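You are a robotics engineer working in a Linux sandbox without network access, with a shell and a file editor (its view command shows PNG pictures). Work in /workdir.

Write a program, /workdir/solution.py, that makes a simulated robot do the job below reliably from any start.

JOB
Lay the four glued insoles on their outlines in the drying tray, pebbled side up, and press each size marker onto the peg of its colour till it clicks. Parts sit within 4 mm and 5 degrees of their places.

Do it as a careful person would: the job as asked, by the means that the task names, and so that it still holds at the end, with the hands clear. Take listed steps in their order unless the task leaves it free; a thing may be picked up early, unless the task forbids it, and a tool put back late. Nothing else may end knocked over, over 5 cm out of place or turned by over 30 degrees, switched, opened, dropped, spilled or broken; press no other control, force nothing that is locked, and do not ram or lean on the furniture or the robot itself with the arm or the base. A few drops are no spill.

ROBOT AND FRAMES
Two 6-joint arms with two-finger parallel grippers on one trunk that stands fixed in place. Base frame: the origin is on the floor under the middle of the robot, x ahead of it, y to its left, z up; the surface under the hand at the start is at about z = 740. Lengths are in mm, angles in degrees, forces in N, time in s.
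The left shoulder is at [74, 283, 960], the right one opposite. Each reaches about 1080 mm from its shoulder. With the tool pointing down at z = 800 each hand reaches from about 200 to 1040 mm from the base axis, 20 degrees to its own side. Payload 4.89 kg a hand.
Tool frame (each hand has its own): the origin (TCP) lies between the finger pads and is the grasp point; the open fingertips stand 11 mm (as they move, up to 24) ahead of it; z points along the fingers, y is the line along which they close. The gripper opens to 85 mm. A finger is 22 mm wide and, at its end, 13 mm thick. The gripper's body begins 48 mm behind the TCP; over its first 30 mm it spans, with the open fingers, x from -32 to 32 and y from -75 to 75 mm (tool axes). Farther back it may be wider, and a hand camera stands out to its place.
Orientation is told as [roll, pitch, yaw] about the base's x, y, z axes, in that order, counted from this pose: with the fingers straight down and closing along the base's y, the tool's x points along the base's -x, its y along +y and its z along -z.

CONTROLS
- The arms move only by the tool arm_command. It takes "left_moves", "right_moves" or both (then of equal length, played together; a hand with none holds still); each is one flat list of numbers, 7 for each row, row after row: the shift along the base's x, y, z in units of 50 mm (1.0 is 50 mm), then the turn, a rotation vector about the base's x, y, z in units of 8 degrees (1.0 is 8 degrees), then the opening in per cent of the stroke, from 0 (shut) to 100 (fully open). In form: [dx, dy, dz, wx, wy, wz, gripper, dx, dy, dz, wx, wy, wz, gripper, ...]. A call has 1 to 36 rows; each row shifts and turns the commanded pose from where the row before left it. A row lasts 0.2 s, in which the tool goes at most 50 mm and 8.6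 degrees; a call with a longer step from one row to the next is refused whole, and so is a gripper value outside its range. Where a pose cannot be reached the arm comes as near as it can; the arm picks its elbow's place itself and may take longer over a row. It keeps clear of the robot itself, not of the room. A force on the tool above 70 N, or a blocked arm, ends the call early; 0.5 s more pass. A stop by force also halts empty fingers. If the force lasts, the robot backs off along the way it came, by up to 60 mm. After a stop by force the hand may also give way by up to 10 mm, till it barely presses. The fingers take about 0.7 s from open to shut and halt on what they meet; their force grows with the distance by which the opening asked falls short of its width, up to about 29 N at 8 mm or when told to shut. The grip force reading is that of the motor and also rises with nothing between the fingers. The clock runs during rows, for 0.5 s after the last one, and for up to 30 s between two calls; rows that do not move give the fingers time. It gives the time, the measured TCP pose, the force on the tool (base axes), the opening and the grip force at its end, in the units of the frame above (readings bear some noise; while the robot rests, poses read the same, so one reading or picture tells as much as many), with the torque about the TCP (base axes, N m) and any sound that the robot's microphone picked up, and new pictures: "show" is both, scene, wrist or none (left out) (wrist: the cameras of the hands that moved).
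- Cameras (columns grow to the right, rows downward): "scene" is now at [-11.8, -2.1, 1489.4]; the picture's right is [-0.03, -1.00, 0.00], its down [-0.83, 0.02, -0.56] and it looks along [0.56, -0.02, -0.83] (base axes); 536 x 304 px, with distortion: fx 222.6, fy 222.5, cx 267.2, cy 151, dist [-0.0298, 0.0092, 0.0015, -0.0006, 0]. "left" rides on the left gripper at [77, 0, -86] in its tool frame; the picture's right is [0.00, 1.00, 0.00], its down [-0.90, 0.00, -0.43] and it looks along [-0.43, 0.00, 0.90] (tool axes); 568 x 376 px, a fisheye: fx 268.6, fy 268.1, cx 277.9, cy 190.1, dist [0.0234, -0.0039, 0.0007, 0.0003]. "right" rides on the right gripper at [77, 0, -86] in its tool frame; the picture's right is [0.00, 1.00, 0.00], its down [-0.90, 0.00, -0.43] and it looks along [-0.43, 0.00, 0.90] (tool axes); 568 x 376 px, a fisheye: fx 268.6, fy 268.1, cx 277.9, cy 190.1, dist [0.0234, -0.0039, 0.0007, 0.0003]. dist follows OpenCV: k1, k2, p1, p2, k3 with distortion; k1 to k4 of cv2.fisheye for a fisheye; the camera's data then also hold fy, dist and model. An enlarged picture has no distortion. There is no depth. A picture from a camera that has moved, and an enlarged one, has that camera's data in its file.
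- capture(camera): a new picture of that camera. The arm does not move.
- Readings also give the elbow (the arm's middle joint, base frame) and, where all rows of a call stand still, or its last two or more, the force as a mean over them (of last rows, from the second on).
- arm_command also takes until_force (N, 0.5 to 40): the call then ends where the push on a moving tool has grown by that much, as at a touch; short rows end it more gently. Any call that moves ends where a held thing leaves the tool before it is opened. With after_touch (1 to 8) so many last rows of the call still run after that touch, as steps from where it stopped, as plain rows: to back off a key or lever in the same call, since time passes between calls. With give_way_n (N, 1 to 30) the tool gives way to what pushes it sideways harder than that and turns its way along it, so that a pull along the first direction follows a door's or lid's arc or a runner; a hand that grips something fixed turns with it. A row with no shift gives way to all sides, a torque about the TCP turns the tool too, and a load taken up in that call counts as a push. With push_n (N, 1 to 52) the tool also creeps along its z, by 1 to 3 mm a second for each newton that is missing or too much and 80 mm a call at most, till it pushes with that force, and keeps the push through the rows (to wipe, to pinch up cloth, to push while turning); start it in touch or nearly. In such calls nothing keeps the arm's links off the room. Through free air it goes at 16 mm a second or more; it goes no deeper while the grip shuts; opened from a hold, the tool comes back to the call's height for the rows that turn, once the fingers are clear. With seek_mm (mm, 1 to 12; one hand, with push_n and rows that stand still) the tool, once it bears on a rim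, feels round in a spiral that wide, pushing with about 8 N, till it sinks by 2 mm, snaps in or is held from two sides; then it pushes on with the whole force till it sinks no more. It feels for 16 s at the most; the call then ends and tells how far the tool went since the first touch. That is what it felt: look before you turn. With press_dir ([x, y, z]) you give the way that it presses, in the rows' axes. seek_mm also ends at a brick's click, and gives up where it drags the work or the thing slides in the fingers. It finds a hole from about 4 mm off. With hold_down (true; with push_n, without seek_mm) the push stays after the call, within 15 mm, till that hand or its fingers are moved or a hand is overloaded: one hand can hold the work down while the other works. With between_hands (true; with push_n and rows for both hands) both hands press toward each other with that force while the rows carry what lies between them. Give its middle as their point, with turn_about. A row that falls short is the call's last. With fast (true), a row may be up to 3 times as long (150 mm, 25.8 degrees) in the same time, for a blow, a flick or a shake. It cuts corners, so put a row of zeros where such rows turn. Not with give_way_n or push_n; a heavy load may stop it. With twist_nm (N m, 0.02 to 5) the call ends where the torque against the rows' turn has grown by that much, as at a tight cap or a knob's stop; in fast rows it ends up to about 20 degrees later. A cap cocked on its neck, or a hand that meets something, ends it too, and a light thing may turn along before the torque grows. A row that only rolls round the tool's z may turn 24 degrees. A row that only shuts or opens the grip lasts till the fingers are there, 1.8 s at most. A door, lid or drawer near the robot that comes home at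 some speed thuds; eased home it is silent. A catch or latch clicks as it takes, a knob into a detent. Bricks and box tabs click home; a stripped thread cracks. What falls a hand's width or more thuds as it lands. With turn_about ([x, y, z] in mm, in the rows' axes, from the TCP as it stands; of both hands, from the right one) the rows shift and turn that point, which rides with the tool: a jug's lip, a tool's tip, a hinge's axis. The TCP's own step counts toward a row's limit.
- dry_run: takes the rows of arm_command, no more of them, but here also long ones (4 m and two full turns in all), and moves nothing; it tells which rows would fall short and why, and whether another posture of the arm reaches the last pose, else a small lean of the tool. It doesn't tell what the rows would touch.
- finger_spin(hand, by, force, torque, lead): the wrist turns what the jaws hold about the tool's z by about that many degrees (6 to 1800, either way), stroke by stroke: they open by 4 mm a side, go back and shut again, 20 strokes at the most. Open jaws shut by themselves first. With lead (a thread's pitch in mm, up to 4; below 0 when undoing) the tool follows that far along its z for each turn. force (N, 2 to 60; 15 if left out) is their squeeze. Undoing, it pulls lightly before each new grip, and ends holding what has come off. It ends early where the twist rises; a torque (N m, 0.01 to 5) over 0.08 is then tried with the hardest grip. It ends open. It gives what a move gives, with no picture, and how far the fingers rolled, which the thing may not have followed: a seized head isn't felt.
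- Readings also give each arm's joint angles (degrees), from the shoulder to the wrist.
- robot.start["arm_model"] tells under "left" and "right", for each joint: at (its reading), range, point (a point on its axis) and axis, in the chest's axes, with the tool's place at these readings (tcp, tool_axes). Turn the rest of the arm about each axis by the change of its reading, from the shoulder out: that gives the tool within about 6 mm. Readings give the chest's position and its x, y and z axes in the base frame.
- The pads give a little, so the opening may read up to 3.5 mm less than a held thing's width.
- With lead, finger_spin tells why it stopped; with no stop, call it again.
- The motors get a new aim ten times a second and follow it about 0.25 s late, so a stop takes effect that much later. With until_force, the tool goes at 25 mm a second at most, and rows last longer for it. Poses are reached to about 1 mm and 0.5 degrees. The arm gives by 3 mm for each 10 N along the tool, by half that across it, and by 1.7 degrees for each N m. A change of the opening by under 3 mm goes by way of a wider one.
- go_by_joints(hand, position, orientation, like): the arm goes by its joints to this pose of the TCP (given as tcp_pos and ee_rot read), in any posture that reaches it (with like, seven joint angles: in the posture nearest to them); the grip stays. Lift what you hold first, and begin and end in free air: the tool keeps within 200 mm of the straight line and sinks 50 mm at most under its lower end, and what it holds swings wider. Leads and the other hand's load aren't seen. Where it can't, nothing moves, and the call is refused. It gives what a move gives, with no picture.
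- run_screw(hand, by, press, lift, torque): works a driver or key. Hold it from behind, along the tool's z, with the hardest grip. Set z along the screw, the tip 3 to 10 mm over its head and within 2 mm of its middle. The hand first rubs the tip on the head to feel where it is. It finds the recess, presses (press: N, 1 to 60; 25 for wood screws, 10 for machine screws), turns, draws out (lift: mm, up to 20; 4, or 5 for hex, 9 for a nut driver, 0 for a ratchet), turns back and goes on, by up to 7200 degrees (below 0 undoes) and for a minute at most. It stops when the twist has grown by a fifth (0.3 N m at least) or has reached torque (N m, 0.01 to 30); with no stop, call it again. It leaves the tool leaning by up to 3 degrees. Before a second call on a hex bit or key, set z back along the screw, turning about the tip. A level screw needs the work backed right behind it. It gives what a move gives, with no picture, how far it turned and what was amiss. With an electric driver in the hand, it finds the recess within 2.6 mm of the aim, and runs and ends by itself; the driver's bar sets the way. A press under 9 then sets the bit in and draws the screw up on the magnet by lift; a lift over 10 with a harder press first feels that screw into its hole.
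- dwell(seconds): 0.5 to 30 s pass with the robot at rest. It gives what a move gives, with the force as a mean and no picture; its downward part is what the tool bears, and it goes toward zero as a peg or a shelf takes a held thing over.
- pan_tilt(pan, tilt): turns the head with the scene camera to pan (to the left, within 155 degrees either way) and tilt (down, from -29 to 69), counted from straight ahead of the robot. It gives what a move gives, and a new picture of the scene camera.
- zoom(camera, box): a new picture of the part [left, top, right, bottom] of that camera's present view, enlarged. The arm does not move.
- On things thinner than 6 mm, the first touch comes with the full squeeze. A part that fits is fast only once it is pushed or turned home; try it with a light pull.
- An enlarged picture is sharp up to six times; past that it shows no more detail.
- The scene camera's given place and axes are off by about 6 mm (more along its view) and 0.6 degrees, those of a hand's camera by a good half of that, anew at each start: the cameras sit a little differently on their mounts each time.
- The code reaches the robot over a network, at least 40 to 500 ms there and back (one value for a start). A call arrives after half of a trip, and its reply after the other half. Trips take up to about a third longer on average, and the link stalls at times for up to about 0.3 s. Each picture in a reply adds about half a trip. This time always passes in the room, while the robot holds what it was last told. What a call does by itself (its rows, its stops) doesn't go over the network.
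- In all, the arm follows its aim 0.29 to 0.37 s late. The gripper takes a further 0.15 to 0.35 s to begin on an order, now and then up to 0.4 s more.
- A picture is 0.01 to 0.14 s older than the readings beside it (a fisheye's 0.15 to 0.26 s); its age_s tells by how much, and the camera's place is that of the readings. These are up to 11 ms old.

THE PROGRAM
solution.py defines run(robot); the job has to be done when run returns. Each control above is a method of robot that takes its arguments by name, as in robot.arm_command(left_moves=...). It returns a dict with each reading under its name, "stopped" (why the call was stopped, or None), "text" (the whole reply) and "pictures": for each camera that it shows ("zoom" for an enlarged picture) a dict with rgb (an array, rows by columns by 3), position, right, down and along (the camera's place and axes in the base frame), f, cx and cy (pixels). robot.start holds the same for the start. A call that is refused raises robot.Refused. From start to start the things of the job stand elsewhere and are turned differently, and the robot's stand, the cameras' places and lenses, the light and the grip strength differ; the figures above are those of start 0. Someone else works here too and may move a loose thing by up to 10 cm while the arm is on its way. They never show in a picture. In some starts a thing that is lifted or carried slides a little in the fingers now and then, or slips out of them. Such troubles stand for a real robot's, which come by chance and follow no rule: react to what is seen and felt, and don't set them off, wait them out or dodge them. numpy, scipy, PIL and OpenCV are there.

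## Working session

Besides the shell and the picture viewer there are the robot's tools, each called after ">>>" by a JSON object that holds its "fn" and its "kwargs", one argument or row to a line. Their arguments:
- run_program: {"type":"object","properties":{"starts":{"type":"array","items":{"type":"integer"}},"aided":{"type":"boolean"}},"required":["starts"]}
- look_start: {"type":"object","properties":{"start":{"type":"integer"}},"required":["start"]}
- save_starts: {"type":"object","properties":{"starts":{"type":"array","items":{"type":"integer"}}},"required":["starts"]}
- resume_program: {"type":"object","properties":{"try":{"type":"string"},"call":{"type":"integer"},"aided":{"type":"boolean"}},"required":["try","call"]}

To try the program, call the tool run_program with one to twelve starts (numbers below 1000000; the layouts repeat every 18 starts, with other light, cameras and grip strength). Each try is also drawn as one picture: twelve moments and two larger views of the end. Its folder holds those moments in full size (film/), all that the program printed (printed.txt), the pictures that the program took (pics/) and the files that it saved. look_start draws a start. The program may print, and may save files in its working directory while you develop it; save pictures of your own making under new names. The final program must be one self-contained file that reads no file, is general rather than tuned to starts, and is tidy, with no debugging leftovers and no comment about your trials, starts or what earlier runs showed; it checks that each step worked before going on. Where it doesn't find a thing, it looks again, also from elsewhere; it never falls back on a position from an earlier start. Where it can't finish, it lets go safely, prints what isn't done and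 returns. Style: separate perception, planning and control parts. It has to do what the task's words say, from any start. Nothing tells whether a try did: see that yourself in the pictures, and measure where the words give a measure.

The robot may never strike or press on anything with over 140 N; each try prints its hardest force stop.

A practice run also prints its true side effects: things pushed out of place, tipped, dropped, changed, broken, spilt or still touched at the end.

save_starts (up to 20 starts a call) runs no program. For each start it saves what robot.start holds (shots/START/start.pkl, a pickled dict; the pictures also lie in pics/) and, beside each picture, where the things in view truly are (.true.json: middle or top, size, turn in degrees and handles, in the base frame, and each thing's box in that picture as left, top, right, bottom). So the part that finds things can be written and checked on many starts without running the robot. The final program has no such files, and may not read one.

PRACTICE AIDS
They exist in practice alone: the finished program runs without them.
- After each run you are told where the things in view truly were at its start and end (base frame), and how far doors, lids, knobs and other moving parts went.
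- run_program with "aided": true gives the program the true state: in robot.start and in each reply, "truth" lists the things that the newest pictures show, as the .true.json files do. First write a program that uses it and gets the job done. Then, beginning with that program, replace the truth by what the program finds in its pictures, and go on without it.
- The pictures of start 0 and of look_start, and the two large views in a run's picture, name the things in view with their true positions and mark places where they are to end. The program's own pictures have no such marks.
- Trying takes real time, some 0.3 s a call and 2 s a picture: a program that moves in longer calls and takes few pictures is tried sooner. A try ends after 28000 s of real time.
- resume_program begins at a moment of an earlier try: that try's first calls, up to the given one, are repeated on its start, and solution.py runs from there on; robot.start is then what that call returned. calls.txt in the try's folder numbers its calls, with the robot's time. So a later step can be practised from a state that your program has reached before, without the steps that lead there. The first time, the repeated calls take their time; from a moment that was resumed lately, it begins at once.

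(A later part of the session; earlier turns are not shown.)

>>> {"fn": "run_program", "kwargs": {
  "starts": [176,254,203,239,231,253]
}}

```text
start 176: the program ran to its end; ended at 640 s after 324 calls; force stops 0; side effects: none; picture: runs/031_start176/film.png
truly, at the start (base frame, mm): drying tray middle [531.0, -457.0, 753.0], turned 93.0 degrees; small left insole middle [527.0, 84.0, 764.0], turned -92.0 degrees; small right insole middle [535.0, -120.0, 764.0], turned -91.0 degrees; large left insole middle [531.0, -18.0, 764.0], turned -88.0 degrees; large right insole middle [531.0, 190.0, 764.0], turned -89.0 degrees; size marker middle [419.0, -196.0, 751.0], turned 15.0 degrees; size marker middle [357.0, 133.0, 755.0], turned 45.0 degrees; insole board middle [515.0, 35.0, 750.0], turned -90.0 degrees; drying tray leaflet middle [832.0, -219.0, 873.0], turned -94.0 degrees; sample label middle [683.0, 405.0, 815.0], turned -90.0 degrees; label feeder middle [721.0, 405.0, 777.0], turned -90.0 degrees; yellow duster middle [501.0, -774.0, 754.0]
truly, at the end (base frame, mm): drying tray middle [531.0, -457.0, 753.0], turned 93.0 degrees; small left insole middle [541.0, -606.0, 757.0], turned 93.0 degrees; small right insole middle [537.0, -516.0, 757.0], turned 94.0 degrees; large left insole middle [516.0, -412.0, 757.0], turned 93.0 degrees; large right insole middle [511.0, -311.0, 757.0], turned 93.0 degrees; size marker middle [661.0, -554.0, 763.0], turned -58.0 degrees; size marker middle [651.0, -355.0, 763.0], turned 44.0 degrees; sample box right wall top middle [489.0, 642.0, 741.0], turned to 0.0 degrees (shut 90.0, open 0.0); sample box right inner wall middle [489.0, 603.0, 741.0], turned to 0.0 degrees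 (shut 90.0, open 0.0); sample box right front ear middle [398.0, 697.0, 741.0], turned to -0.0 degrees (shut 90.0, open 0.0); sample box right outer wall middle [489.0, 682.0, 741.0], turned to -0.0 degrees (shut 90.0, open 0.0); yellow duster middle [501.0, -774.0, 754.0]; sample box right back ear middle [581.0, 697.0, 741.0], turned to 0.0 degrees (shut 90.0, open 0.0); yellow-banded insole pair middle [394.0, 420.0, 749.0], turned -177.0 degrees; green-banded insole pair middle [488.0, 420.0, 749.0], turned 178.0 degrees; sample box middle [489.0, 835.0, 741.0], turned -90.0 degrees
truly, parts that move: sample box right wall top turns from 90 (shut) to 0 (open) degrees: 0 at the start, 0 to 0 on the way, 0 at the end; sample box right inner wall turns from 90 (shut) to 0 (open) degrees: 0 at the start, 0 to 0 on the way, 0 at the end; sample box right outer wall turns from 90 (shut) to 0 (open) degrees: -0 at the start, -0 to -0 on the way, -0 at the end; sample box right back ear turns from 90 (shut) to 0 (open) degrees: 0 at the start, 0 to 0 on the way, 0 at the end; sample box right lid wing turns from 90 (shut) to 0 (open) degrees: 0 at the start, 0 to 0 on the way, 0 at the end; sample box right front ear turns from 90 (shut) to 0 (open) degrees: -0 at the start, -0 to -0 on the way, -0 at the end; sample box front wall turns from 90 (shut) to 0 (open) degrees: -0 at the start, -0 to -0 on the way, -0 at the end
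small left insole: a move was cut short: stopped in row 26 (right hand): the held thing left the tool; the commanded pose is now the measured one
large left insole: a move was cut short: stopped in row 9 (right hand): the held thing left the tool; the commanded pose is now the measured one
All insoles and markers are in their places.

start 254: the program ran to its end; ended at 458 s after 234 calls; force stops 0; side effects: none; picture: runs/031_start254/film.png
truly, at the start (base frame, mm): drying tray middle [587.0, -344.0, 753.0], turned -90.0 degrees; small left insole middle [577.0, 134.0, 764.0], turned -92.0 degrees; small right insole middle [585.0, -70.0, 764.0], turned -91.0 degrees; large left insole middle [581.0, 32.0, 764.0], turned -88.0 degrees; large right insole middle [581.0, 240.0, 764.0], turned -89.0 degrees; size marker middle [404.0, 1.0, 751.0], turned 95.0 degrees; size marker middle [421.0, 261.0, 759.0], turned 107.0 degrees; sample label middle [733.0, 455.0, 815.0], turned -90.0 degrees; insole board middle [565.0, 85.0, 750.0], turned -90.0 degrees; label feeder middle [771.0, 455.0, 777.0], turned -90.0 degrees; orange-banded insole pair middle [632.0, 470.0, 749.0], turned -178.0 degrees; drying tray leaflet middle [868.0, -117.0, 873.0], turned -94.0 degrees; green-banded insole pair middle [538.0, 470.0, 749.0], turned 178.0 degrees; yellow-banded insole pair middle [444.0, 470.0, 749.0], turned -177.0 degrees
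truly, at the end (base frame, mm): drying tray middle [587.0, -344.0, 753.0], turned -90.0 degrees; small left insole middle [584.0, -196.0, 757.0], turned -89.0 degrees; small right insole middle [584.0, -285.0, 757.0], turned -90.0 degrees; large left insole middle [600.0, -389.0, 757.0], turned -90.0 degrees; large right insole middle [601.0, -490.0, 757.0], turned -90.0 degrees; size marker middle [461.0, -240.0, 763.0], turned 96.0 degrees; size marker middle [462.0, -440.0, 763.0], turned 107.0 degrees; sample box right inner wall middle [539.0, 653.0, 741.0], turned to 0.0 degrees (shut 90.0, open 0.0); sample box right front ear middle [448.0, 747.0, 741.0], turned to -0.0 degrees (shut 90.0, open 0.0); sample box right wall top middle [539.0, 692.0, 741.0], turned to 0.0 degrees (shut 90.0, open 0.0); yellow duster middle [551.0, -724.0, 754.0]; yellow-banded insole pair middle [444.0, 470.0, 749.0], turned -177.0 degrees; sample box right outer wall middle [539.0, 732.0, 741.0], turned to -0.0 degrees (shut 90.0, open 0.0); green-banded insole pair middle [538.0, 470.0, 749.0], turned 178.0 degrees; sample box right back ear middle [631.0, 747.0, 741.0], turned to 0.0 degrees (shut 90.0, open 0.0); orange-banded insole pair middle [632.0, 470.0, 749.0], turned -178.0 degrees
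truly, parts that move: sample box right inner wall turns from 90 (shut) to 0 (open) degrees: 0 at the start, 0 to 0 on the way, 0 at the end; sample box right front ear turns from 90 (shut) to 0 (open) degrees: -0 at the start, -0 to -0 on the way, -0 at the end; sample box right wall top turns from 90 (shut) to 0 (open) degrees: 0 at the start, 0 to 0 on the way, 0 at the end; sample box right outer wall turns from 90 (shut) to 0 (open) degrees: -0 at the start, -0 to -0 on the way, -0 at the end; sample box right back ear turns from 90 (shut) to 0 (open) degrees: 0 at the start, 0 to 0 on the way, 0 at the end
All insoles and markers are in their places.

start 203: the program ran to its end; ended at 447 s after 234 calls; force stops 0; side effects: none; picture: runs/031_start203/film.png
truly, at the start (base frame, mm): drying tray middle [542.0, -251.0, 753.0], turned -88.0 degrees; small left insole middle [577.0, 234.0, 764.0], turned -92.0 degrees; small right insole middle [585.0, 30.0, 764.0], turned -91.0 degrees; large left insole middle [581.0, 132.0, 764.0], turned -88.0 degrees; large right insole middle [581.0, 340.0, 764.0], turned -89.0 degrees; size marker middle [389.0, 72.0, 751.0], turned 23.0 degrees; size marker middle [392.0, 254.0, 751.0], turned -140.0 degrees; insole board middle [565.0, 185.0, 750.0], turned -90.0 degrees; drying tray leaflet middle [867.0, -26.0, 873.0], turned -90.0 degrees; sample label middle [733.0, 555.0, 815.0], turned -90.0 degrees; green-banded insole pair middle [538.0, 570.0, 749.0], turned 178.0 degrees
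truly, at the end (base frame, mm): drying tray middle [541.0, -251.0, 753.0], turned -88.0 degrees; small left insole middle [534.0, -102.0, 757.0], turned -88.0 degrees; small right insole middle [537.0, -192.0, 757.0], turned -89.0 degrees; large left insole middle [556.0, -296.0, 757.0], turned -88.0 degrees; large right insole middle [558.0, -397.0, 757.0], turned -88.0 degrees; size marker middle [413.0, -151.0, 763.0], turned 25.0 degrees; size marker middle [419.0, -350.0, 763.0], turned -139.0 degrees; yellow-banded insole pair middle [444.0, 569.0, 749.0], turned -177.0 degrees; yellow duster middle [550.0, -624.0, 754.0]; green-banded insole pair middle [538.0, 570.0, 749.0], turned 178.0 degrees; sample box right inner wall middle [540.0, 753.0, 741.0], turned to 0.0 degrees (shut 90.0, open 0.0); sample box right wall top middle [540.0, 792.0, 741.0], turned to 0.0 degrees (shut 90.0, open 0.0); orange-banded insole pair middle [632.0, 569.0, 749.0], turned -178.0 degrees; sample box right front ear middle [448.0, 847.0, 741.0], turned to -0.0 degrees (shut 90.0, open 0.0); sample box right outer wall middle [540.0, 832.0, 741.0], turned to -0.0 degrees (shut 90.0, open 0.0); sample label middle [733.0, 555.0, 815.0], turned -90.0 degrees
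truly, parts that move: sample box right inner wall turns from 90 (shut) to 0 (open) degrees: 0 at the start, 0 to 0 on the way, 0 at the end; sample box right wall top turns from 90 (shut) to 0 (open) degrees: 0 at the start, 0 to 0 on the way, 0 at the end; sample box right front ear turns from 90 (shut) to 0 (open) degrees: -0 at the start, -0 to -0 on the way, -0 at the end; sample box right outer wall turns from 90 (shut) to 0 (open) degrees: -0 at the start, -0 to -0 on the way, -0 at the end
All insoles and markers are in their places.

start 239: the program ran to its end; ended at 415 s after 234 calls; force stops 0; side effects: none; picture: runs/031_start239/film.png
truly, at the start (base frame, mm): drying tray middle [542.0, -251.0, 753.0], turned -88.0 degrees; small left insole middle [577.0, 234.0, 764.0], turned -92.0 degrees; small right insole middle [585.0, 30.0, 764.0], turned -91.0 degrees; large left insole middle [581.0, 132.0, 764.0], turned -88.0 degrees; large right insole middle [581.0, 340.0, 764.0], turned -89.0 degrees; size marker middle [389.0, 72.0, 751.0], turned 23.0 degrees; size marker middle [392.0, 254.0, 751.0], turned -140.0 degrees; insole board middle [565.0, 185.0, 750.0], turned -90.0 degrees; sample label middle [733.0, 555.0, 815.0], turned -90.0 degrees; drying tray leaflet middle [867.0, -26.0, 873.0], turned -90.0 degrees; orange-banded insole pair middle [632.0, 569.0, 749.0], turned -178.0 degrees; label feeder middle [771.0, 554.0, 777.0], turned -90.0 degrees; green-banded insole pair middle [538.0, 570.0, 749.0], turned 178.0 degrees; yellow duster middle [550.0, -624.0, 754.0]; green buffing cloth middle [715.0, -632.0, 762.0]
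truly, at the end (base frame, mm): drying tray middle [541.0, -251.0, 753.0], turned -88.0 degrees; small left insole middle [534.0, -103.0, 757.0], turned -88.0 degrees; small right insole middle [537.0, -191.0, 757.0], turned -89.0 degrees; large left insole middle [556.0, -297.0, 757.0], turned -88.0 degrees; large right insole middle [559.0, -397.0, 757.0], turned -88.0 degrees; size marker middle [413.0, -151.0, 763.0], turned 25.0 degrees; size marker middle [419.0, -350.0, 763.0], turned -139.0 degrees; yellow-banded insole pair middle [444.0, 569.0, 749.0], turned -177.0 degrees; yellow duster middle [550.0, -624.0, 754.0]; green-banded insole pair middle [538.0, 570.0, 749.0], turned 178.0 degrees; sample box right inner wall middle [540.0, 753.0, 741.0], turned to 0.0 degrees (shut 90.0, open 0.0); sample box right wall top middle [540.0, 792.0, 741.0], turned to 0.0 degrees (shut 90.0, open 0.0); orange-banded insole pair middle [632.0, 569.0, 749.0], turned -178.0 degrees; sample box right front ear middle [448.0, 847.0, 741.0], turned to -0.0 degrees (shut 90.0, open 0.0); sample box right outer wall middle [540.0, 832.0, 741.0], turned to -0.0 degrees (shut 90.0, open 0.0); sample label middle [733.0, 555.0, 815.0], turned -90.0 degrees
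truly, parts that move: sample box right inner wall turns from 90 (shut) to 0 (open) degrees: 0 at the start, 0 to 0 on the way, 0 at the end; sample box right wall top turns from 90 (shut) to 0 (open) degrees: 0 at the start, 0 to 0 on the way, 0 at the end; sample box right front ear turns from 90 (shut) to 0 (open) degrees: -0 at the start, -0 to -0 on the way, -0 at the end; sample box right outer wall turns from 90 (shut) to 0 (open) degrees: -0 at the start, -0 to -0 on the way, -0 at the end
All insoles and markers are in their places.

start 231: the program ran to its end; ended at 624 s after 283 calls; force stops 0; side effects: none; picture: runs/031_start231/film.png
truly, at the start (base frame, mm): drying tray middle [574.0, -348.0, 753.0], turned 90.0 degrees; small left insole middle [591.0, 149.0, 764.0], turned -91.0 degrees; small right insole middle [602.0, -55.0, 764.0], turned -90.0 degrees; large left insole middle [596.0, 47.0, 764.0], turned -88.0 degrees; large right insole middle [594.0, 255.0, 764.0], turned -88.0 degrees; size marker middle [455.0, -79.0, 759.0], turned -146.0 degrees; size marker middle [409.0, 251.0, 751.0], turned 27.0 degrees; insole board middle [580.0, 100.0, 750.0], turned -89.0 degrees; sample label middle [733.0, 505.0, 815.0], turned -90.0 degrees; green-banded insole pair middle [538.0, 520.0, 749.0], turned 178.0 degrees; orange-banded insole pair middle [632.0, 519.0, 749.0], turned -178.0 degrees
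truly, at the end (base frame, mm): drying tray middle [574.0, -348.0, 753.0], turned 90.0 degrees; small left insole middle [578.0, -497.0, 757.0], turned 90.0 degrees; small right insole middle [578.0, -408.0, 757.0], turned 90.0 degrees; large left insole middle [561.0, -303.0, 757.0], turned 90.0 degrees; large right insole middle [561.0, -202.0, 757.0], turned 90.0 degrees; size marker middle [699.0, -452.0, 763.0], turned -145.0 degrees; size marker middle [699.0, -252.0, 763.0], turned 32.0 degrees; yellow duster middle [550.0, -674.0, 754.0]; yellow-banded insole pair middle [444.0, 519.0, 749.0], turned -177.0 degrees; sample box right inner wall middle [540.0, 703.0, 741.0], turned to 0.0 degrees (shut 90.0, open 0.0); green-banded insole pair middle [538.0, 520.0, 749.0], turned 178.0 degrees; sample box right wall top middle [540.0, 742.0, 741.0], turned to 0.0 degrees (shut 90.0, open 0.0); sample box right front ear middle [448.0, 797.0, 741.0], turned to -0.0 degrees (shut 90.0, open 0.0); sample box right outer wall middle [540.0, 782.0, 741.0], turned to -0.0 degrees (shut 90.0, open 0.0); orange-banded insole pair middle [632.0, 519.0, 749.0], turned -178.0 degrees; sample label middle [733.0, 505.0, 815.0], turned -90.0 degrees
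truly, parts that move: sample box right inner wall turns from 90 (shut) to 0 (open) degrees: 0 at the start, 0 to 0 on the way, 0 at the end; sample box right wall top turns from 90 (shut) to 0 (open) degrees: 0 at the start, 0 to 0 on the way, 0 at the end; sample box right front ear turns from 90 (shut) to 0 (open) degrees: -0 at the start, -0 to -0 on the way, -0 at the end; sample box right outer wall turns from 90 (shut) to 0 (open) degrees: -0 at the start, -0 to -0 on the way, -0 at the end
small right insole: a move was cut short: stopped in row 9 (right hand): the held thing left the tool; the commanded pose is now the measured one
All insoles and markers are in their places.

start 253: the program ran to its end; ended at 518 s after 288 calls; force stops 0; side effects: none; picture: runs/031_start253/film.png
truly, at the start (base frame, mm): drying tray middle [574.0, -305.0, 753.0], turned -90.0 degrees; small left insole middle [577.0, 184.0, 764.0], turned -92.0 degrees; small right insole middle [585.0, -20.0, 764.0], turned -91.0 degrees; large left insole middle [581.0, 82.0, 764.0], turned -88.0 degrees; large right insole middle [581.0, 290.0, 764.0], turned -89.0 degrees; size marker middle [408.0, -69.0, 755.0], turned -167.0 degrees; size marker middle [402.0, 146.0, 752.0], turned -91.0 degrees; insole board middle [565.0, 135.0, 750.0], turned -90.0 degrees; green-banded insole pair middle [538.0, 520.0, 749.0], turned 178.0 degrees; sample label middle [733.0, 505.0, 815.0], turned -90.0 degrees; yellow-banded insole pair middle [444.0, 519.0, 749.0], turned -177.0 degrees; orange-banded insole pair middle [632.0, 519.0, 749.0], turned -178.0 degrees
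truly, at the end (base frame, mm): drying tray middle [574.0, -305.0, 753.0], turned -90.0 degrees; small left insole middle [571.0, -156.0, 757.0], turned -90.0 degrees; small right insole middle [571.0, -246.0, 757.0], turned -90.0 degrees; large left insole middle [588.0, -351.0, 757.0], turned -90.0 degrees; large right insole middle [587.0, -450.0, 757.0], turned -90.0 degrees; size marker middle [449.0, -202.0, 763.0], turned -171.0 degrees; size marker middle [449.0, -401.0, 763.0], turned -128.0 degrees; yellow-banded insole pair middle [444.0, 519.0, 749.0], turned -177.0 degrees; yellow duster middle [550.0, -674.0, 754.0]; sample box right inner wall middle [540.0, 703.0, 741.0], turned to 0.0 degrees (shut 90.0, open 0.0); green-banded insole pair middle [538.0, 520.0, 749.0], turned 178.0 degrees; sample box right wall top middle [540.0, 742.0, 741.0], turned to 0.0 degrees (shut 90.0, open 0.0); sample box right front ear middle [448.0, 797.0, 741.0], turned to -0.0 degrees (shut 90.0, open 0.0); sample box right outer wall middle [540.0, 782.0, 741.0], turned to -0.0 degrees (shut 90.0, open 0.0); orange-banded insole pair middle [632.0, 519.0, 749.0], turned -178.0 degrees; sample label middle [733.0, 505.0, 815.0], turned -90.0 degrees
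truly, parts that move: sample box right inner wall turns from 90 (shut) to 0 (open) degrees: 0 at the start, 0 to 0 on the way, 0 at the end; sample box right wall top turns from 90 (shut) to 0 (open) degrees: 0 at the start, 0 to 0 on the way, 0 at the end; sample box right front ear turns from 90 (shut) to 0 (open) degrees: -0 at the start, -0 to -0 on the way, -0 at the end; sample box right outer wall turns from 90 (shut) to 0 (open) degrees: -0 at the start, -0 to -0 on the way, -0 at the end
All insoles and markers are in their places.
```

View /workdir/runs/031_start176/film.png

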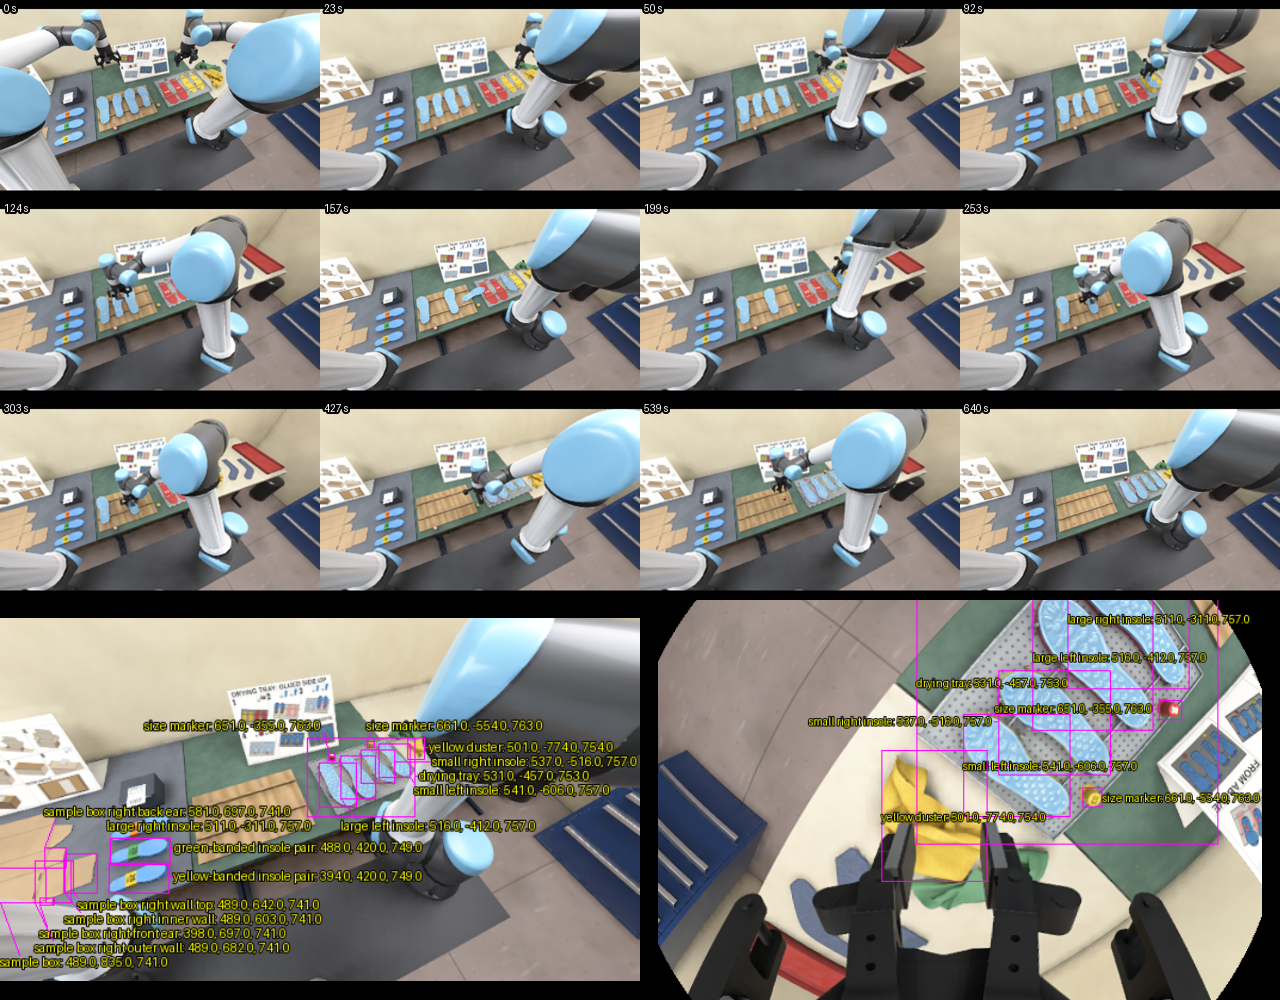

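```bash
cd /workdir/runs; ls | tail -8; ls 031_start176 031_start176/film
```

```text
027_start178
027_start179
031_start176
031_start203
031_start231
031_start239
031_start253
031_start254
031_start176:
calls.txt
film
film.png
pics
printed.txt
solution.py

031_start176/film:
00_0s.png
01_23s.png
02_50s.png
03_92s.png
04_124s.png
05_157s.png
06_199s.png
07_253s.png
08_303s.png
09_427s.png
10_539s.png
11_640s.png
```

>>> {"fn": "run_program", "kwargs": {
  "starts": [360,361,362,363,364,365,366,367,368]
}}

```text
start 360: the program ran to its end; ended at 441 s after 244 calls; force stops 0; side effects: none; picture: runs/032_start360/film.png
truly, at the start (base frame, mm): drying tray middle [538.0, -197.0, 753.0], turned -89.0 degrees; small left insole middle [527.0, 284.0, 764.0], turned -92.0 degrees; small right insole middle [535.0, 80.0, 764.0], turned -91.0 degrees; large left insole middle [531.0, 182.0, 764.0], turned -88.0 degrees; large right insole middle [531.0, 390.0, 764.0], turned -89.0 degrees; size marker middle [339.0, 93.0, 751.0], turned -127.0 degrees; size marker middle [382.0, 275.0, 759.0], turned 70.0 degrees; insole board middle [515.0, 235.0, 750.0], turned -90.0 degrees; sample label middle [683.0, 605.0, 815.0], turned -90.0 degrees; drying tray leaflet middle [835.0, 9.0, 873.0], turned -83.0 degrees; orange-banded insole pair middle [582.0, 619.0, 749.0], turned -178.0 degrees; green-banded insole pair middle [488.0, 620.0, 749.0], turned 178.0 degrees; label feeder middle [721.0, 604.0, 777.0], turned -90.0 degrees; yellow-banded insole pair middle [394.0, 619.0, 749.0], turned -177.0 degrees
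truly, at the end (base frame, mm): drying tray middle [538.0, -197.0, 753.0], turned -89.0 degrees; small left insole middle [534.0, -49.0, 757.0], turned -89.0 degrees; small right insole middle [534.0, -137.0, 757.0], turned -89.0 degrees; large left insole middle [552.0, -242.0, 757.0], turned -90.0 degrees; large right insole middle [554.0, -343.0, 757.0], turned -89.0 degrees; size marker middle [412.0, -95.0, 763.0], turned -127.0 degrees; size marker middle [415.0, -294.0, 763.0], turned 71.0 degrees; yellow-banded insole pair middle [394.0, 619.0, 749.0], turned -177.0 degrees; green-banded insole pair middle [488.0, 620.0, 749.0], turned 178.0 degrees; yellow duster middle [500.0, -574.0, 754.0]; orange-banded insole pair middle [582.0, 619.0, 749.0], turned -178.0 degrees; sample label middle [683.0, 605.0, 815.0], turned -90.0 degrees; sample box right inner wall middle [490.0, 803.0, 741.0], turned to 0.0 degrees (shut 90.0, open 0.0); green buffing cloth middle [665.0, -582.0, 762.0]; try-on sock middle [549.0, -805.0, 743.0]; sample box right wall top middle [490.0, 842.0, 741.0], turned to 0.0 degrees (shut 90.0, open 0.0)
truly, parts that move: sample box right inner wall turns from 90 (shut) to 0 (open) degrees: 0 at the start, 0 to 0 on the way, 0 at the end; sample box right wall top turns from 90 (shut) to 0 (open) degrees: 0 at the start, 0 to 0 on the way, 0 at the end; sample box right outer wall turns from 90 (shut) to 0 (open) degrees: -0 at the start, -0 to -0 on the way, -0 at the end
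All insoles and markers are in their places.

start 361: the program ran to its end; ended at 579 s after 288 calls; force stops 0; side effects: none; picture: runs/032_start361/film.png
truly, at the start (base frame, mm): drying tray middle [574.0, -305.0, 753.0], turned -90.0 degrees; small left insole middle [577.0, 184.0, 764.0], turned -92.0 degrees; small right insole middle [585.0, -20.0, 764.0], turned -91.0 degrees; large left insole middle [581.0, 82.0, 764.0], turned -88.0 degrees; large right insole middle [581.0, 290.0, 764.0], turned -89.0 degrees; size marker middle [408.0, -69.0, 755.0], turned -167.0 degrees; size marker middle [402.0, 146.0, 752.0], turned -91.0 degrees; sample label middle [733.0, 505.0, 815.0], turned -90.0 degrees; label feeder middle [771.0, 504.0, 777.0], turned -90.0 degrees; orange-banded insole pair middle [632.0, 519.0, 749.0], turned -178.0 degrees; insole board middle [565.0, 135.0, 750.0], turned -90.0 degrees; green-banded insole pair middle [538.0, 520.0, 749.0], turned 178.0 degrees
truly, at the end (base frame, mm): drying tray middle [574.0, -305.0, 753.0], turned -90.0 degrees; small left insole middle [570.0, -157.0, 757.0], turned -90.0 degrees; small right insole middle [571.0, -246.0, 757.0], turned -90.0 degrees; large left insole middle [587.0, -350.0, 757.0], turned -90.0 degrees; large right insole middle [588.0, -451.0, 757.0], turned -90.0 degrees; size marker middle [449.0, -201.0, 763.0], turned -172.0 degrees; size marker middle [449.0, -401.0, 763.0], turned -128.0 degrees; yellow-banded insole pair middle [444.0, 519.0, 749.0], turned -177.0 degrees; yellow duster middle [550.0, -674.0, 754.0]; sample box right inner wall middle [540.0, 703.0, 741.0], turned to 0.0 degrees (shut 90.0, open 0.0); green-banded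 insole pair middle [538.0, 520.0, 749.0], turned 178.0 degrees; sample box right wall top middle [540.0, 742.0, 741.0], turned to 0.0 degrees (shut 90.0, open 0.0); sample box right front ear middle [448.0, 797.0, 741.0], turned to -0.0 degrees (shut 90.0, open 0.0); sample box right outer wall middle [540.0, 782.0, 741.0], turned to -0.0 degrees (shut 90.0, open 0.0); orange-banded insole pair middle [632.0, 519.0, 749.0], turned -178.0 degrees; sample label middle [733.0, 505.0, 815.0], turned -90.0 degrees
truly, parts that move: sample box right inner wall turns from 90 (shut) to 0 (open) degrees: 0 at the start, 0 to 0 on the way, 0 at the end; sample box right wall top turns from 90 (shut) to 0 (open) degrees: 0 at the start, 0 to 0 on the way, 0 at the end; sample box right front ear turns from 90 (shut) to 0 (open) degrees: -0 at the start, -0 to -0 on the way, -0 at the end; sample box right outer wall turns from 90 (shut) to 0 (open) degrees: -0 at the start, -0 to -0 on the way, -0 at the end
All insoles and markers are in their places.

start 362: the program ran to its end; ended at 426 s after 236 calls; force stops 0; side effects: none; picture: runs/032_start362/film.png
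truly, at the start (base frame, mm): drying tray middle [587.0, -344.0, 753.0], turned -90.0 degrees; small left insole middle [577.0, 134.0, 764.0], turned -92.0 degrees; small right insole middle [585.0, -70.0, 764.0], turned -91.0 degrees; large left insole middle [581.0, 32.0, 764.0], turned -88.0 degrees; large right insole middle [581.0, 240.0, 764.0], turned -89.0 degrees; size marker middle [404.0, 1.0, 751.0], turned 95.0 degrees; size marker middle [421.0, 261.0, 759.0], turned 107.0 degrees; sample label middle [733.0, 455.0, 815.0], turned -90.0 degrees; insole board middle [565.0, 85.0, 750.0], turned -90.0 degrees; label feeder middle [771.0, 454.0, 777.0], turned -90.0 degrees; orange-banded insole pair middle [632.0, 469.0, 749.0], turned -178.0 degrees; green-banded insole pair middle [538.0, 470.0, 749.0], turned 178.0 degrees; yellow-banded insole pair middle [444.0, 469.0, 749.0], turned -177.0 degrees
truly, at the end (base frame, mm): drying tray middle [586.0, -344.0, 753.0], turned -90.0 degrees; small left insole middle [584.0, -196.0, 757.0], turned -89.0 degrees; small right insole middle [584.0, -285.0, 757.0], turned -91.0 degrees; large left insole middle [600.0, -390.0, 757.0], turned -90.0 degrees; large right insole middle [599.0, -489.0, 757.0], turned -90.0 degrees; size marker middle [461.0, -240.0, 763.0], turned 96.0 degrees; size marker middle [461.0, -440.0, 763.0], turned 107.0 degrees; sample box right inner wall middle [540.0, 653.0, 741.0], turned to 0.0 degrees (shut 90.0, open 0.0); sample box right front ear middle [448.0, 747.0, 741.0], turned to -0.0 degrees (shut 90.0, open 0.0); sample box right wall top middle [540.0, 692.0, 741.0], turned to 0.0 degrees (shut 90.0, open 0.0); yellow duster middle [550.0, -724.0, 754.0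]; yellow-banded insole pair middle [444.0, 469.0, 749.0], turned -177.0 degrees; sample box right outer wall middle [540.0, 732.0, 741.0], turned to -0.0 degrees (shut 90.0, open 0.0); green-banded insole pair middle [538.0, 470.0, 749.0], turned 178.0 degrees; sample box right back ear middle [631.0, 747.0, 741.0], turned to 0.0 degrees (shut 90.0, open 0.0); orange-banded insole pair middle [632.0, 469.0, 749.0], turned -178.0 degrees
truly, parts that move: sample box right inner wall turns from 90 (shut) to 0 (open) degrees: 0 at the start, 0 to 0 on the way, 0 at the end; sample box right front ear turns from 90 (shut) to 0 (open) degrees: -0 at the start, -0 to -0 on the way, -0 at the end; sample box right wall top turns from 90 (shut) to 0 (open) degrees: 0 at the start, 0 to 0 on the way, 0 at the end; sample box right outer wall turns from 90 (shut) to 0 (open) degrees: -0 at the start, -0 to -0 on the way, -0 at the end; sample box right back ear turns from 90 (shut) to 0 (open) degrees: 0 at the start, 0 to 0 on the way, 0 at the end; sample box front wall turns from 90 (shut) to 0 (open) degrees: -0 at the start, -0 to -0 on the way, -0 at the end
All insoles and markers are in their places.

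start 363: the program ran to its end; ended at 501 s after 283 calls; force stops 0; side effects: none; picture: runs/032_start363/film.png
truly, at the start (base frame, mm): drying tray middle [469.0, -348.0, 753.0], turned -90.0 degrees; small left insole middle [477.0, 134.0, 764.0], turned -92.0 degrees; small right insole middle [485.0, -70.0, 764.0], turned -91.0 degrees; large left insole middle [481.0, 32.0, 764.0], turned -88.0 degrees; large right insole middle [481.0, 240.0, 764.0], turned -89.0 degrees; size marker middle [308.0, -28.0, 755.0], turned 138.0 degrees; size marker middle [328.0, 244.0, 759.0], turned -117.0 degrees; sample label middle [633.0, 455.0, 815.0], turned -90.0 degrees; insole board middle [465.0, 85.0, 750.0], turned -90.0 degrees; label feeder middle [671.0, 454.0, 777.0], turned -90.0 degrees; drying tray leaflet middle [768.0, -90.0, 873.0], turned -90.0 degrees; orange-banded insole pair middle [532.0, 469.0, 749.0], turned -178.0 degrees; green-banded insole pair middle [438.0, 470.0, 749.0], turned 178.0 degrees; yellow duster middle [450.0, -724.0, 754.0]
truly, at the end (base frame, mm): drying tray middle [468.0, -348.0, 753.0], turned -90.0 degrees; small left insole middle [466.0, -199.0, 757.0], turned -90.0 degrees; small right insole middle [466.0, -289.0, 757.0], turned -90.0 degrees; large left insole middle [482.0, -393.0, 757.0], turned -90.0 degrees; large right insole middle [481.0, -494.0, 757.0], turned -90.0 degrees; size marker middle [344.0, -244.0, 763.0], turned 142.0 degrees; size marker middle [343.0, -443.0, 763.0], turned -116.0 degrees; sample box right inner wall middle [440.0, 653.0, 741.0], turned to 0.0 degrees (shut 90.0, open 0.0); yellow duster middle [450.0, -724.0, 754.0]; sample box right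 wall top middle [440.0, 692.0, 741.0], turned to 0.0 degrees (shut 90.0, open 0.0); sample box right outer wall middle [440.0, 732.0, 741.0], turned to -0.0 degrees (shut 90.0, open 0.0); sample box right front ear middle [348.0, 747.0, 741.0], turned to -0.0 degrees (shut 90.0, open 0.0); green-banded insole pair middle [438.0, 470.0, 749.0], turned 178.0 degrees; sample box right back ear middle [531.0, 747.0, 741.0], turned to 0.0 degrees (shut 90.0, open 0.0); yellow-banded insole pair middle [344.0, 469.0, 749.0], turned -177.0 degrees; sample label middle [633.0, 455.0, 815.0], turned -90.0 degrees
truly, parts that move: sample box right inner wall turns from 90 (shut) to 0 (open) degrees: 0 at the start, 0 to 0 on the way, 0 at the end; sample box right wall top turns from 90 (shut) to 0 (open) degrees: 0 at the start, 0 to 0 on the way, 0 at the end; sample box right outer wall turns from 90 (shut) to 0 (open) degrees: -0 at the start, -0 to -0 on the way, -0 at the end; sample box right front ear turns from 90 (shut) to 0 (open) degrees: -0 at the start, -0 to -0 on the way, -0 at the end; sample box right back ear turns from 90 (shut) to 0 (open) degrees: 0 at the start, 0 to 0 on the way, 0 at the end
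All insoles and markers are in their places.

start 364: the program ran to its end; ended at 556 s after 252 calls; force stops 0; side effects: none; picture: runs/032_start364/film.png
truly, at the start (base frame, mm): drying tray middle [412.0, -258.0, 753.0], turned -90.0 degrees; small left insole middle [427.0, 234.0, 764.0], turned -92.0 degrees; small right insole middle [435.0, 30.0, 764.0], turned -91.0 degrees; large left insole middle [431.0, 132.0, 764.0], turned -88.0 degrees; large right insole middle [431.0, 340.0, 764.0], turned -89.0 degrees; size marker middle [237.0, 139.0, 751.0], turned -90.0 degrees; size marker middle [272.0, 35.0, 759.0], turned 127.0 degrees; drying tray leaflet middle [755.0, -80.0, 873.0], turned -94.0 degrees; insole board middle [415.0, 185.0, 750.0], turned -90.0 degrees
truly, at the end (base frame, mm): drying tray middle [411.0, -258.0, 753.0], turned -90.0 degrees; small left insole middle [409.0, -109.0, 757.0], turned -90.0 degrees; small right insole middle [409.0, -198.0, 757.0], turned -91.0 degrees; large left insole middle [424.0, -303.0, 757.0], turned -90.0 degrees; large right insole middle [424.0, -404.0, 757.0], turned -90.0 degrees; size marker middle [287.0, -154.0, 763.0], turned -91.0 degrees; size marker middle [286.0, -353.0, 763.0], turned 127.0 degrees; sample label middle [583.0, 555.0, 815.0], turned -90.0 degrees; yellow duster middle [400.0, -624.0, 754.0]; green-banded insole pair middle [388.0, 570.0, 749.0], turned 178.0 degrees; orange-banded insole pair middle [482.0, 569.0, 749.0], turned -178.0 degrees; green buffing cloth middle [565.0, -632.0, 762.0]; sample box right inner wall middle [390.0, 753.0, 741.0], turned to 0.0 degrees (shut 90.0, open 0.0); yellow-banded insole pair middle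 [294.0, 569.0, 749.0], turned -177.0 degrees; label feeder middle [621.0, 554.0, 777.0], turned -90.0 degrees; sample box right back ear middle [481.0, 847.0, 741.0], turned to 0.0 degrees (shut 90.0, open 0.0)
truly, parts that move: sample box right inner wall turns from 90 (shut) to 0 (open) degrees: 0 at the start, 0 to 0 on the way, 0 at the end; sample box right back ear turns from 90 (shut) to 0 (open) degrees: 0 at the start, 0 to 0 on the way, 0 at the end; sample box right front ear turns from 90 (shut) to 0 (open) degrees: -0 at the start, -0 to -0 on the way, -0 at the end; sample box right outer wall turns from 90 (shut) to 0 (open) degrees: -0 at the start, -0 to -0 on the way, -0 at the end; sample box right wall top turns from 90 (shut) to 0 (open) degrees: 0 at the start, 0 to 0 on the way, 0 at the end
All insoles and markers are in their places.

start 365: the program ran to its end; ended at 502 s after 238 calls; force stops 0; side effects: none; picture: runs/032_start365/film.png
truly, at the start (base frame, mm): drying tray middle [542.0, -251.0, 753.0], turned -88.0 degrees; small left insole middle [577.0, 234.0, 764.0], turned -92.0 degrees; small right insole middle [585.0, 30.0, 764.0], turned -91.0 degrees; large left insole middle [581.0, 132.0, 764.0], turned -88.0 degrees; large right insole middle [581.0, 340.0, 764.0], turned -89.0 degrees; size marker middle [389.0, 72.0, 751.0], turned 23.0 degrees; size marker middle [392.0, 254.0, 751.0], turned -140.0 degrees; drying tray leaflet middle [867.0, -26.0, 873.0], turned -90.0 degrees; insole board middle [565.0, 185.0, 750.0], turned -90.0 degrees
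truly, at the end (base frame, mm): drying tray middle [550.0, -285.0, 753.0], turned -94.0 degrees; small left insole middle [555.0, -134.0, 757.0], turned -93.0 degrees; small right insole middle [551.0, -224.0, 757.0], turned -94.0 degrees; large left insole middle [561.0, -330.0, 757.0], turned -94.0 degrees; large right insole middle [553.0, -432.0, 757.0], turned -94.0 degrees; size marker middle [433.0, -172.0, 763.0], turned 20.0 degrees; size marker middle [419.0, -371.0, 763.0], turned -144.0 degrees; yellow-banded insole pair middle [444.0, 569.0, 749.0], turned -177.0 degrees; yellow duster middle [550.0, -624.0, 754.0]; green-banded insole pair middle [538.0, 570.0, 749.0], turned 178.0 degrees; sample box right inner wall middle [540.0, 753.0, 741.0], turned to 0.0 degrees (shut 90.0, open 0.0); sample box right wall top middle [540.0, 792.0, 741.0], turned to 0.0 degrees (shut 90.0, open 0.0); orange-banded insole pair middle [632.0, 569.0, 749.0], turned -178.0 degrees; sample box right front ear middle [448.0, 847.0, 741.0], turned to -0.0 degrees (shut 90.0, open 0.0); sample box right outer wall middle [540.0, 832.0, 741.0], turned to -0.0 degrees (shut 90.0, open 0.0); sample label middle [733.0, 555.0, 815.0], turned -90.0 degrees
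truly, parts that move: sample box right inner wall turns from 90 (shut) to 0 (open) degrees: 0 at the start, 0 to 0 on the way, 0 at the end; sample box right wall top turns from 90 (shut) to 0 (open) degrees: 0 at the start, 0 to 0 on the way, 0 at the end; sample box right front ear turns from 90 (shut) to 0 (open) degrees: -0 at the start, -0 to -0 on the way, -0 at the end; sample box right outer wall turns from 90 (shut) to 0 (open) degrees: -0 at the start, -0 to -0 on the way, -0 at the end
All insoles and markers are in their places.

start 366: the program ran to its end; ended at 472 s after 259 calls; force stops 0; side effects: none; picture: runs/032_start366/film.png
truly, at the start (base frame, mm): drying tray middle [592.0, -256.0, 753.0], turned -90.0 degrees; small left insole middle [577.0, 234.0, 764.0], turned -92.0 degrees; small right insole middle [585.0, 30.0, 764.0], turned -91.0 degrees; large left insole middle [581.0, 132.0, 764.0], turned -88.0 degrees; large right insole middle [581.0, 340.0, 764.0], turned -89.0 degrees; size marker middle [392.0, 103.0, 751.0], turned 154.0 degrees; size marker middle [402.0, 6.0, 751.0], turned 38.0 degrees; insole board middle [565.0, 185.0, 750.0], turned -90.0 degrees; yellow duster middle [551.0, -624.0, 754.0]; green buffing cloth middle [715.0, -632.0, 762.0]
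truly, at the end (base frame, mm): drying tray middle [592.0, -256.0, 753.0], turned -90.0 degrees; small left insole middle [590.0, -107.0, 757.0], turned -91.0 degrees; small right insole middle [589.0, -197.0, 757.0], turned -90.0 degrees; large left insole middle [605.0, -301.0, 757.0], turned -91.0 degrees; large right insole middle [604.0, -402.0, 757.0], turned -90.0 degrees; size marker middle [467.0, -151.0, 763.0], turned 152.0 degrees; size marker middle [466.0, -351.0, 763.0], turned 37.0 degrees; yellow-banded insole pair middle [444.0, 570.0, 749.0], turned -177.0 degrees; yellow duster middle [551.0, -624.0, 754.0]; green-banded insole pair middle [538.0, 570.0, 749.0], turned 178.0 degrees; sample box right inner wall middle [539.0, 753.0, 741.0], turned to 0.0 degrees (shut 90.0, open 0.0); sample box right wall top middle [539.0, 792.0, 741.0], turned to 0.0 degrees (shut 90.0, open 0.0); orange-banded insole pair middle [632.0, 570.0, 749.0], turned -178.0 degrees; sample box right front ear middle [448.0, 847.0, 741.0], turned to -0.0 degrees (shut 90.0, open 0.0); sample box right outer wall middle [539.0, 832.0, 741.0], turned to -0.0 degrees (shut 90.0, open 0.0); sample label middle [733.0, 555.0, 815.0], turned -90.0 degrees
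truly, parts that move: sample box right inner wall turns from 90 (shut) to 0 (open) degrees: 0 at the start, 0 to 0 on the way, 0 at the end; sample box right wall top turns from 90 (shut) to 0 (open) degrees: 0 at the start, 0 to 0 on the way, 0 at the end; sample box right front ear turns from 90 (shut) to 0 (open) degrees: -0 at the start, -0 to -0 on the way, -0 at the end; sample box right outer wall turns from 90 (shut) to 0 (open) degrees: -0 at the start, -0 to -0 on the way, -0 at the end
All insoles and markers are in their places.

start 367: the program ran to its end; ended at 412 s after 233 calls; force stops 0; side effects: none; picture: runs/032_start367/film.png
truly, at the start (base frame, mm): drying tray middle [500.0, -253.0, 753.0], turned -88.0 degrees; small left insole middle [531.0, 234.0, 764.0], turned -91.0 degrees; small right insole middle [543.0, 30.0, 764.0], turned -90.0 degrees; large left insole middle [537.0, 132.0, 764.0], turned -87.0 degrees; large right insole middle [533.0, 340.0, 764.0], turned -88.0 degrees; size marker middle [344.0, 80.0, 751.0], turned -93.0 degrees; size marker middle [409.0, 20.0, 759.0], turned -166.0 degrees; insole board middle [520.0, 185.0, 750.0], turned -89.0 degrees; drying tray leaflet middle [858.0, -73.0, 873.0], turned -84.0 degrees; green buffing cloth middle [665.0, -632.0, 762.0]; yellow duster middle [501.0, -624.0, 754.0]; sample label middle [683.0, 555.0, 815.0], turned -90.0 degrees
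truly, at the end (base frame, mm): drying tray middle [500.0, -253.0, 753.0], turned -88.0 degrees; small left insole middle [492.0, -104.0, 757.0], turned -88.0 degrees; small right insole middle [495.0, -193.0, 757.0], turned -88.0 degrees; large left insole middle [515.0, -297.0, 757.0], turned -88.0 degrees; large right insole middle [518.0, -397.0, 757.0], turned -88.0 degrees; size marker middle [371.0, -153.0, 763.0], turned -91.0 degrees; size marker middle [379.0, -353.0, 763.0], turned -164.0 degrees; yellow duster middle [501.0, -624.0, 754.0]; yellow-banded insole pair middle [394.0, 570.0, 749.0], turned -177.0 degrees; green-banded insole pair middle [488.0, 570.0, 749.0], turned 178.0 degrees; sample box right inner wall middle [489.0, 753.0, 741.0], turned to 0.0 degrees (shut 90.0, open 0.0); orange-banded insole pair middle [582.0, 570.0, 749.0], turned -178.0 degrees; sample label middle [683.0, 555.0, 815.0], turned -90.0 degrees; sample box right wall top middle [489.0, 792.0, 741.0], turned to 0.0 degrees (shut 90.0, open 0.0); green buffing cloth middle [665.0, -632.0, 762.0]; sample box right outer wall middle [489.0, 832.0, 741.0], turned to -0.0 degrees (shut 90.0, open 0.0)
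truly, parts that move: sample box right inner wall turns from 90 (shut) to 0 (open) degrees: 0 at the start, 0 to 0 on the way, 0 at the end; sample box right wall top turns from 90 (shut) to 0 (open) degrees: 0 at the start, 0 to 0 on the way, 0 at the end; sample box right outer wall turns from 90 (shut) to 0 (open) degrees: -0 at the start, -0 to -0 on the way, -0 at the end; sample box right back ear turns from 90 (shut) to 0 (open) degrees: 0 at the start, 0 to 0 on the way, 0 at the end; sample box right front ear turns from 90 (shut) to 0 (open) degrees: -0 at the start, -0 to -0 on the way, -0 at the end
All insoles and markers are in their places.

start 368: the program ran to its end; ended at 576 s after 298 calls; force stops 0; side effects: none; picture: runs/032_start368/film.png
truly, at the start (base frame, mm): drying tray middle [515.0, -320.0, 753.0], turned -95.0 degrees; small left insole middle [556.0, 169.0, 764.0], turned -92.0 degrees; small right insole middle [565.0, -36.0, 764.0], turned -91.0 degrees; large left insole middle [561.0, 67.0, 764.0], turned -88.0 degrees; large right insole middle [560.0, 274.0, 764.0], turned -89.0 degrees; size marker middle [415.0, 199.0, 759.0], turned 154.0 degrees; size marker middle [380.0, 245.0, 752.0], turned 92.0 degrees; sample label middle [683.0, 505.0, 815.0], turned -90.0 degrees; label feeder middle [721.0, 504.0, 777.0], turned -90.0 degrees; orange-banded insole pair middle [582.0, 519.0, 749.0], turned -178.0 degrees; insole board middle [544.0, 119.0, 750.0], turned -90.0 degrees; drying tray leaflet middle [849.0, -116.0, 873.0], turned -102.0 degrees; green-banded insole pair middle [488.0, 520.0, 749.0], turned 178.0 degrees
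truly, at the end (base frame, mm): drying tray middle [523.0, -339.0, 753.0], turned -98.0 degrees; small left insole middle [539.0, -190.0, 757.0], turned -97.0 degrees; small right insole middle [528.0, -279.0, 757.0], turned -98.0 degrees; large left insole middle [529.0, -386.0, 757.0], turned -98.0 degrees; large right insole middle [516.0, -485.0, 757.0], turned -98.0 degrees; size marker middle [413.0, -219.0, 763.0], turned 87.0 degrees; size marker middle [386.0, -416.0, 763.0], turned 98.0 degrees; yellow duster middle [500.0, -674.0, 754.0]; yellow-banded insole pair middle [394.0, 519.0, 749.0], turned -177.0 degrees; sample box right inner wall middle [490.0, 703.0, 741.0], turned to 0.0 degrees (shut 90.0, open 0.0); green-banded insole pair middle [488.0, 520.0, 749.0], turned 178.0 degrees; sample box right wall top middle [490.0, 742.0, 741.0], turned to 0.0 degrees (shut 90.0, open 0.0); sample box right outer wall middle [490.0, 782.0, 741.0], turned to -0.0 degrees (shut 90.0, open 0.0); sample box right front ear middle [398.0, 797.0, 741.0], turned to -0.0 degrees (shut 90.0, open 0.0); orange-banded insole pair middle [582.0, 519.0, 749.0], turned -178.0 degrees; sample label middle [683.0, 505.0, 815.0], turned -90.0 degrees
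truly, parts that move: sample box right inner wall turns from 90 (shut) to 0 (open) degrees: 0 at the start, 0 to 0 on the way, 0 at the end; sample box right wall top turns from 90 (shut) to 0 (open) degrees: 0 at the start, 0 to 0 on the way, 0 at the end; sample box right outer wall turns from 90 (shut) to 0 (open) degrees: -0 at the start, -0 to -0 on the way, -0 at the end; sample box right front ear turns from 90 (shut) to 0 (open) degrees: -0 at the start, -0 to -0 on the way, -0 at the end; sample box right back ear turns from 90 (shut) to 0 (open) degrees: 0 at the start, 0 to 0 on the way, 0 at the end
large left insole: it is not held in the fingers
All insoles and markers are in their places.
```

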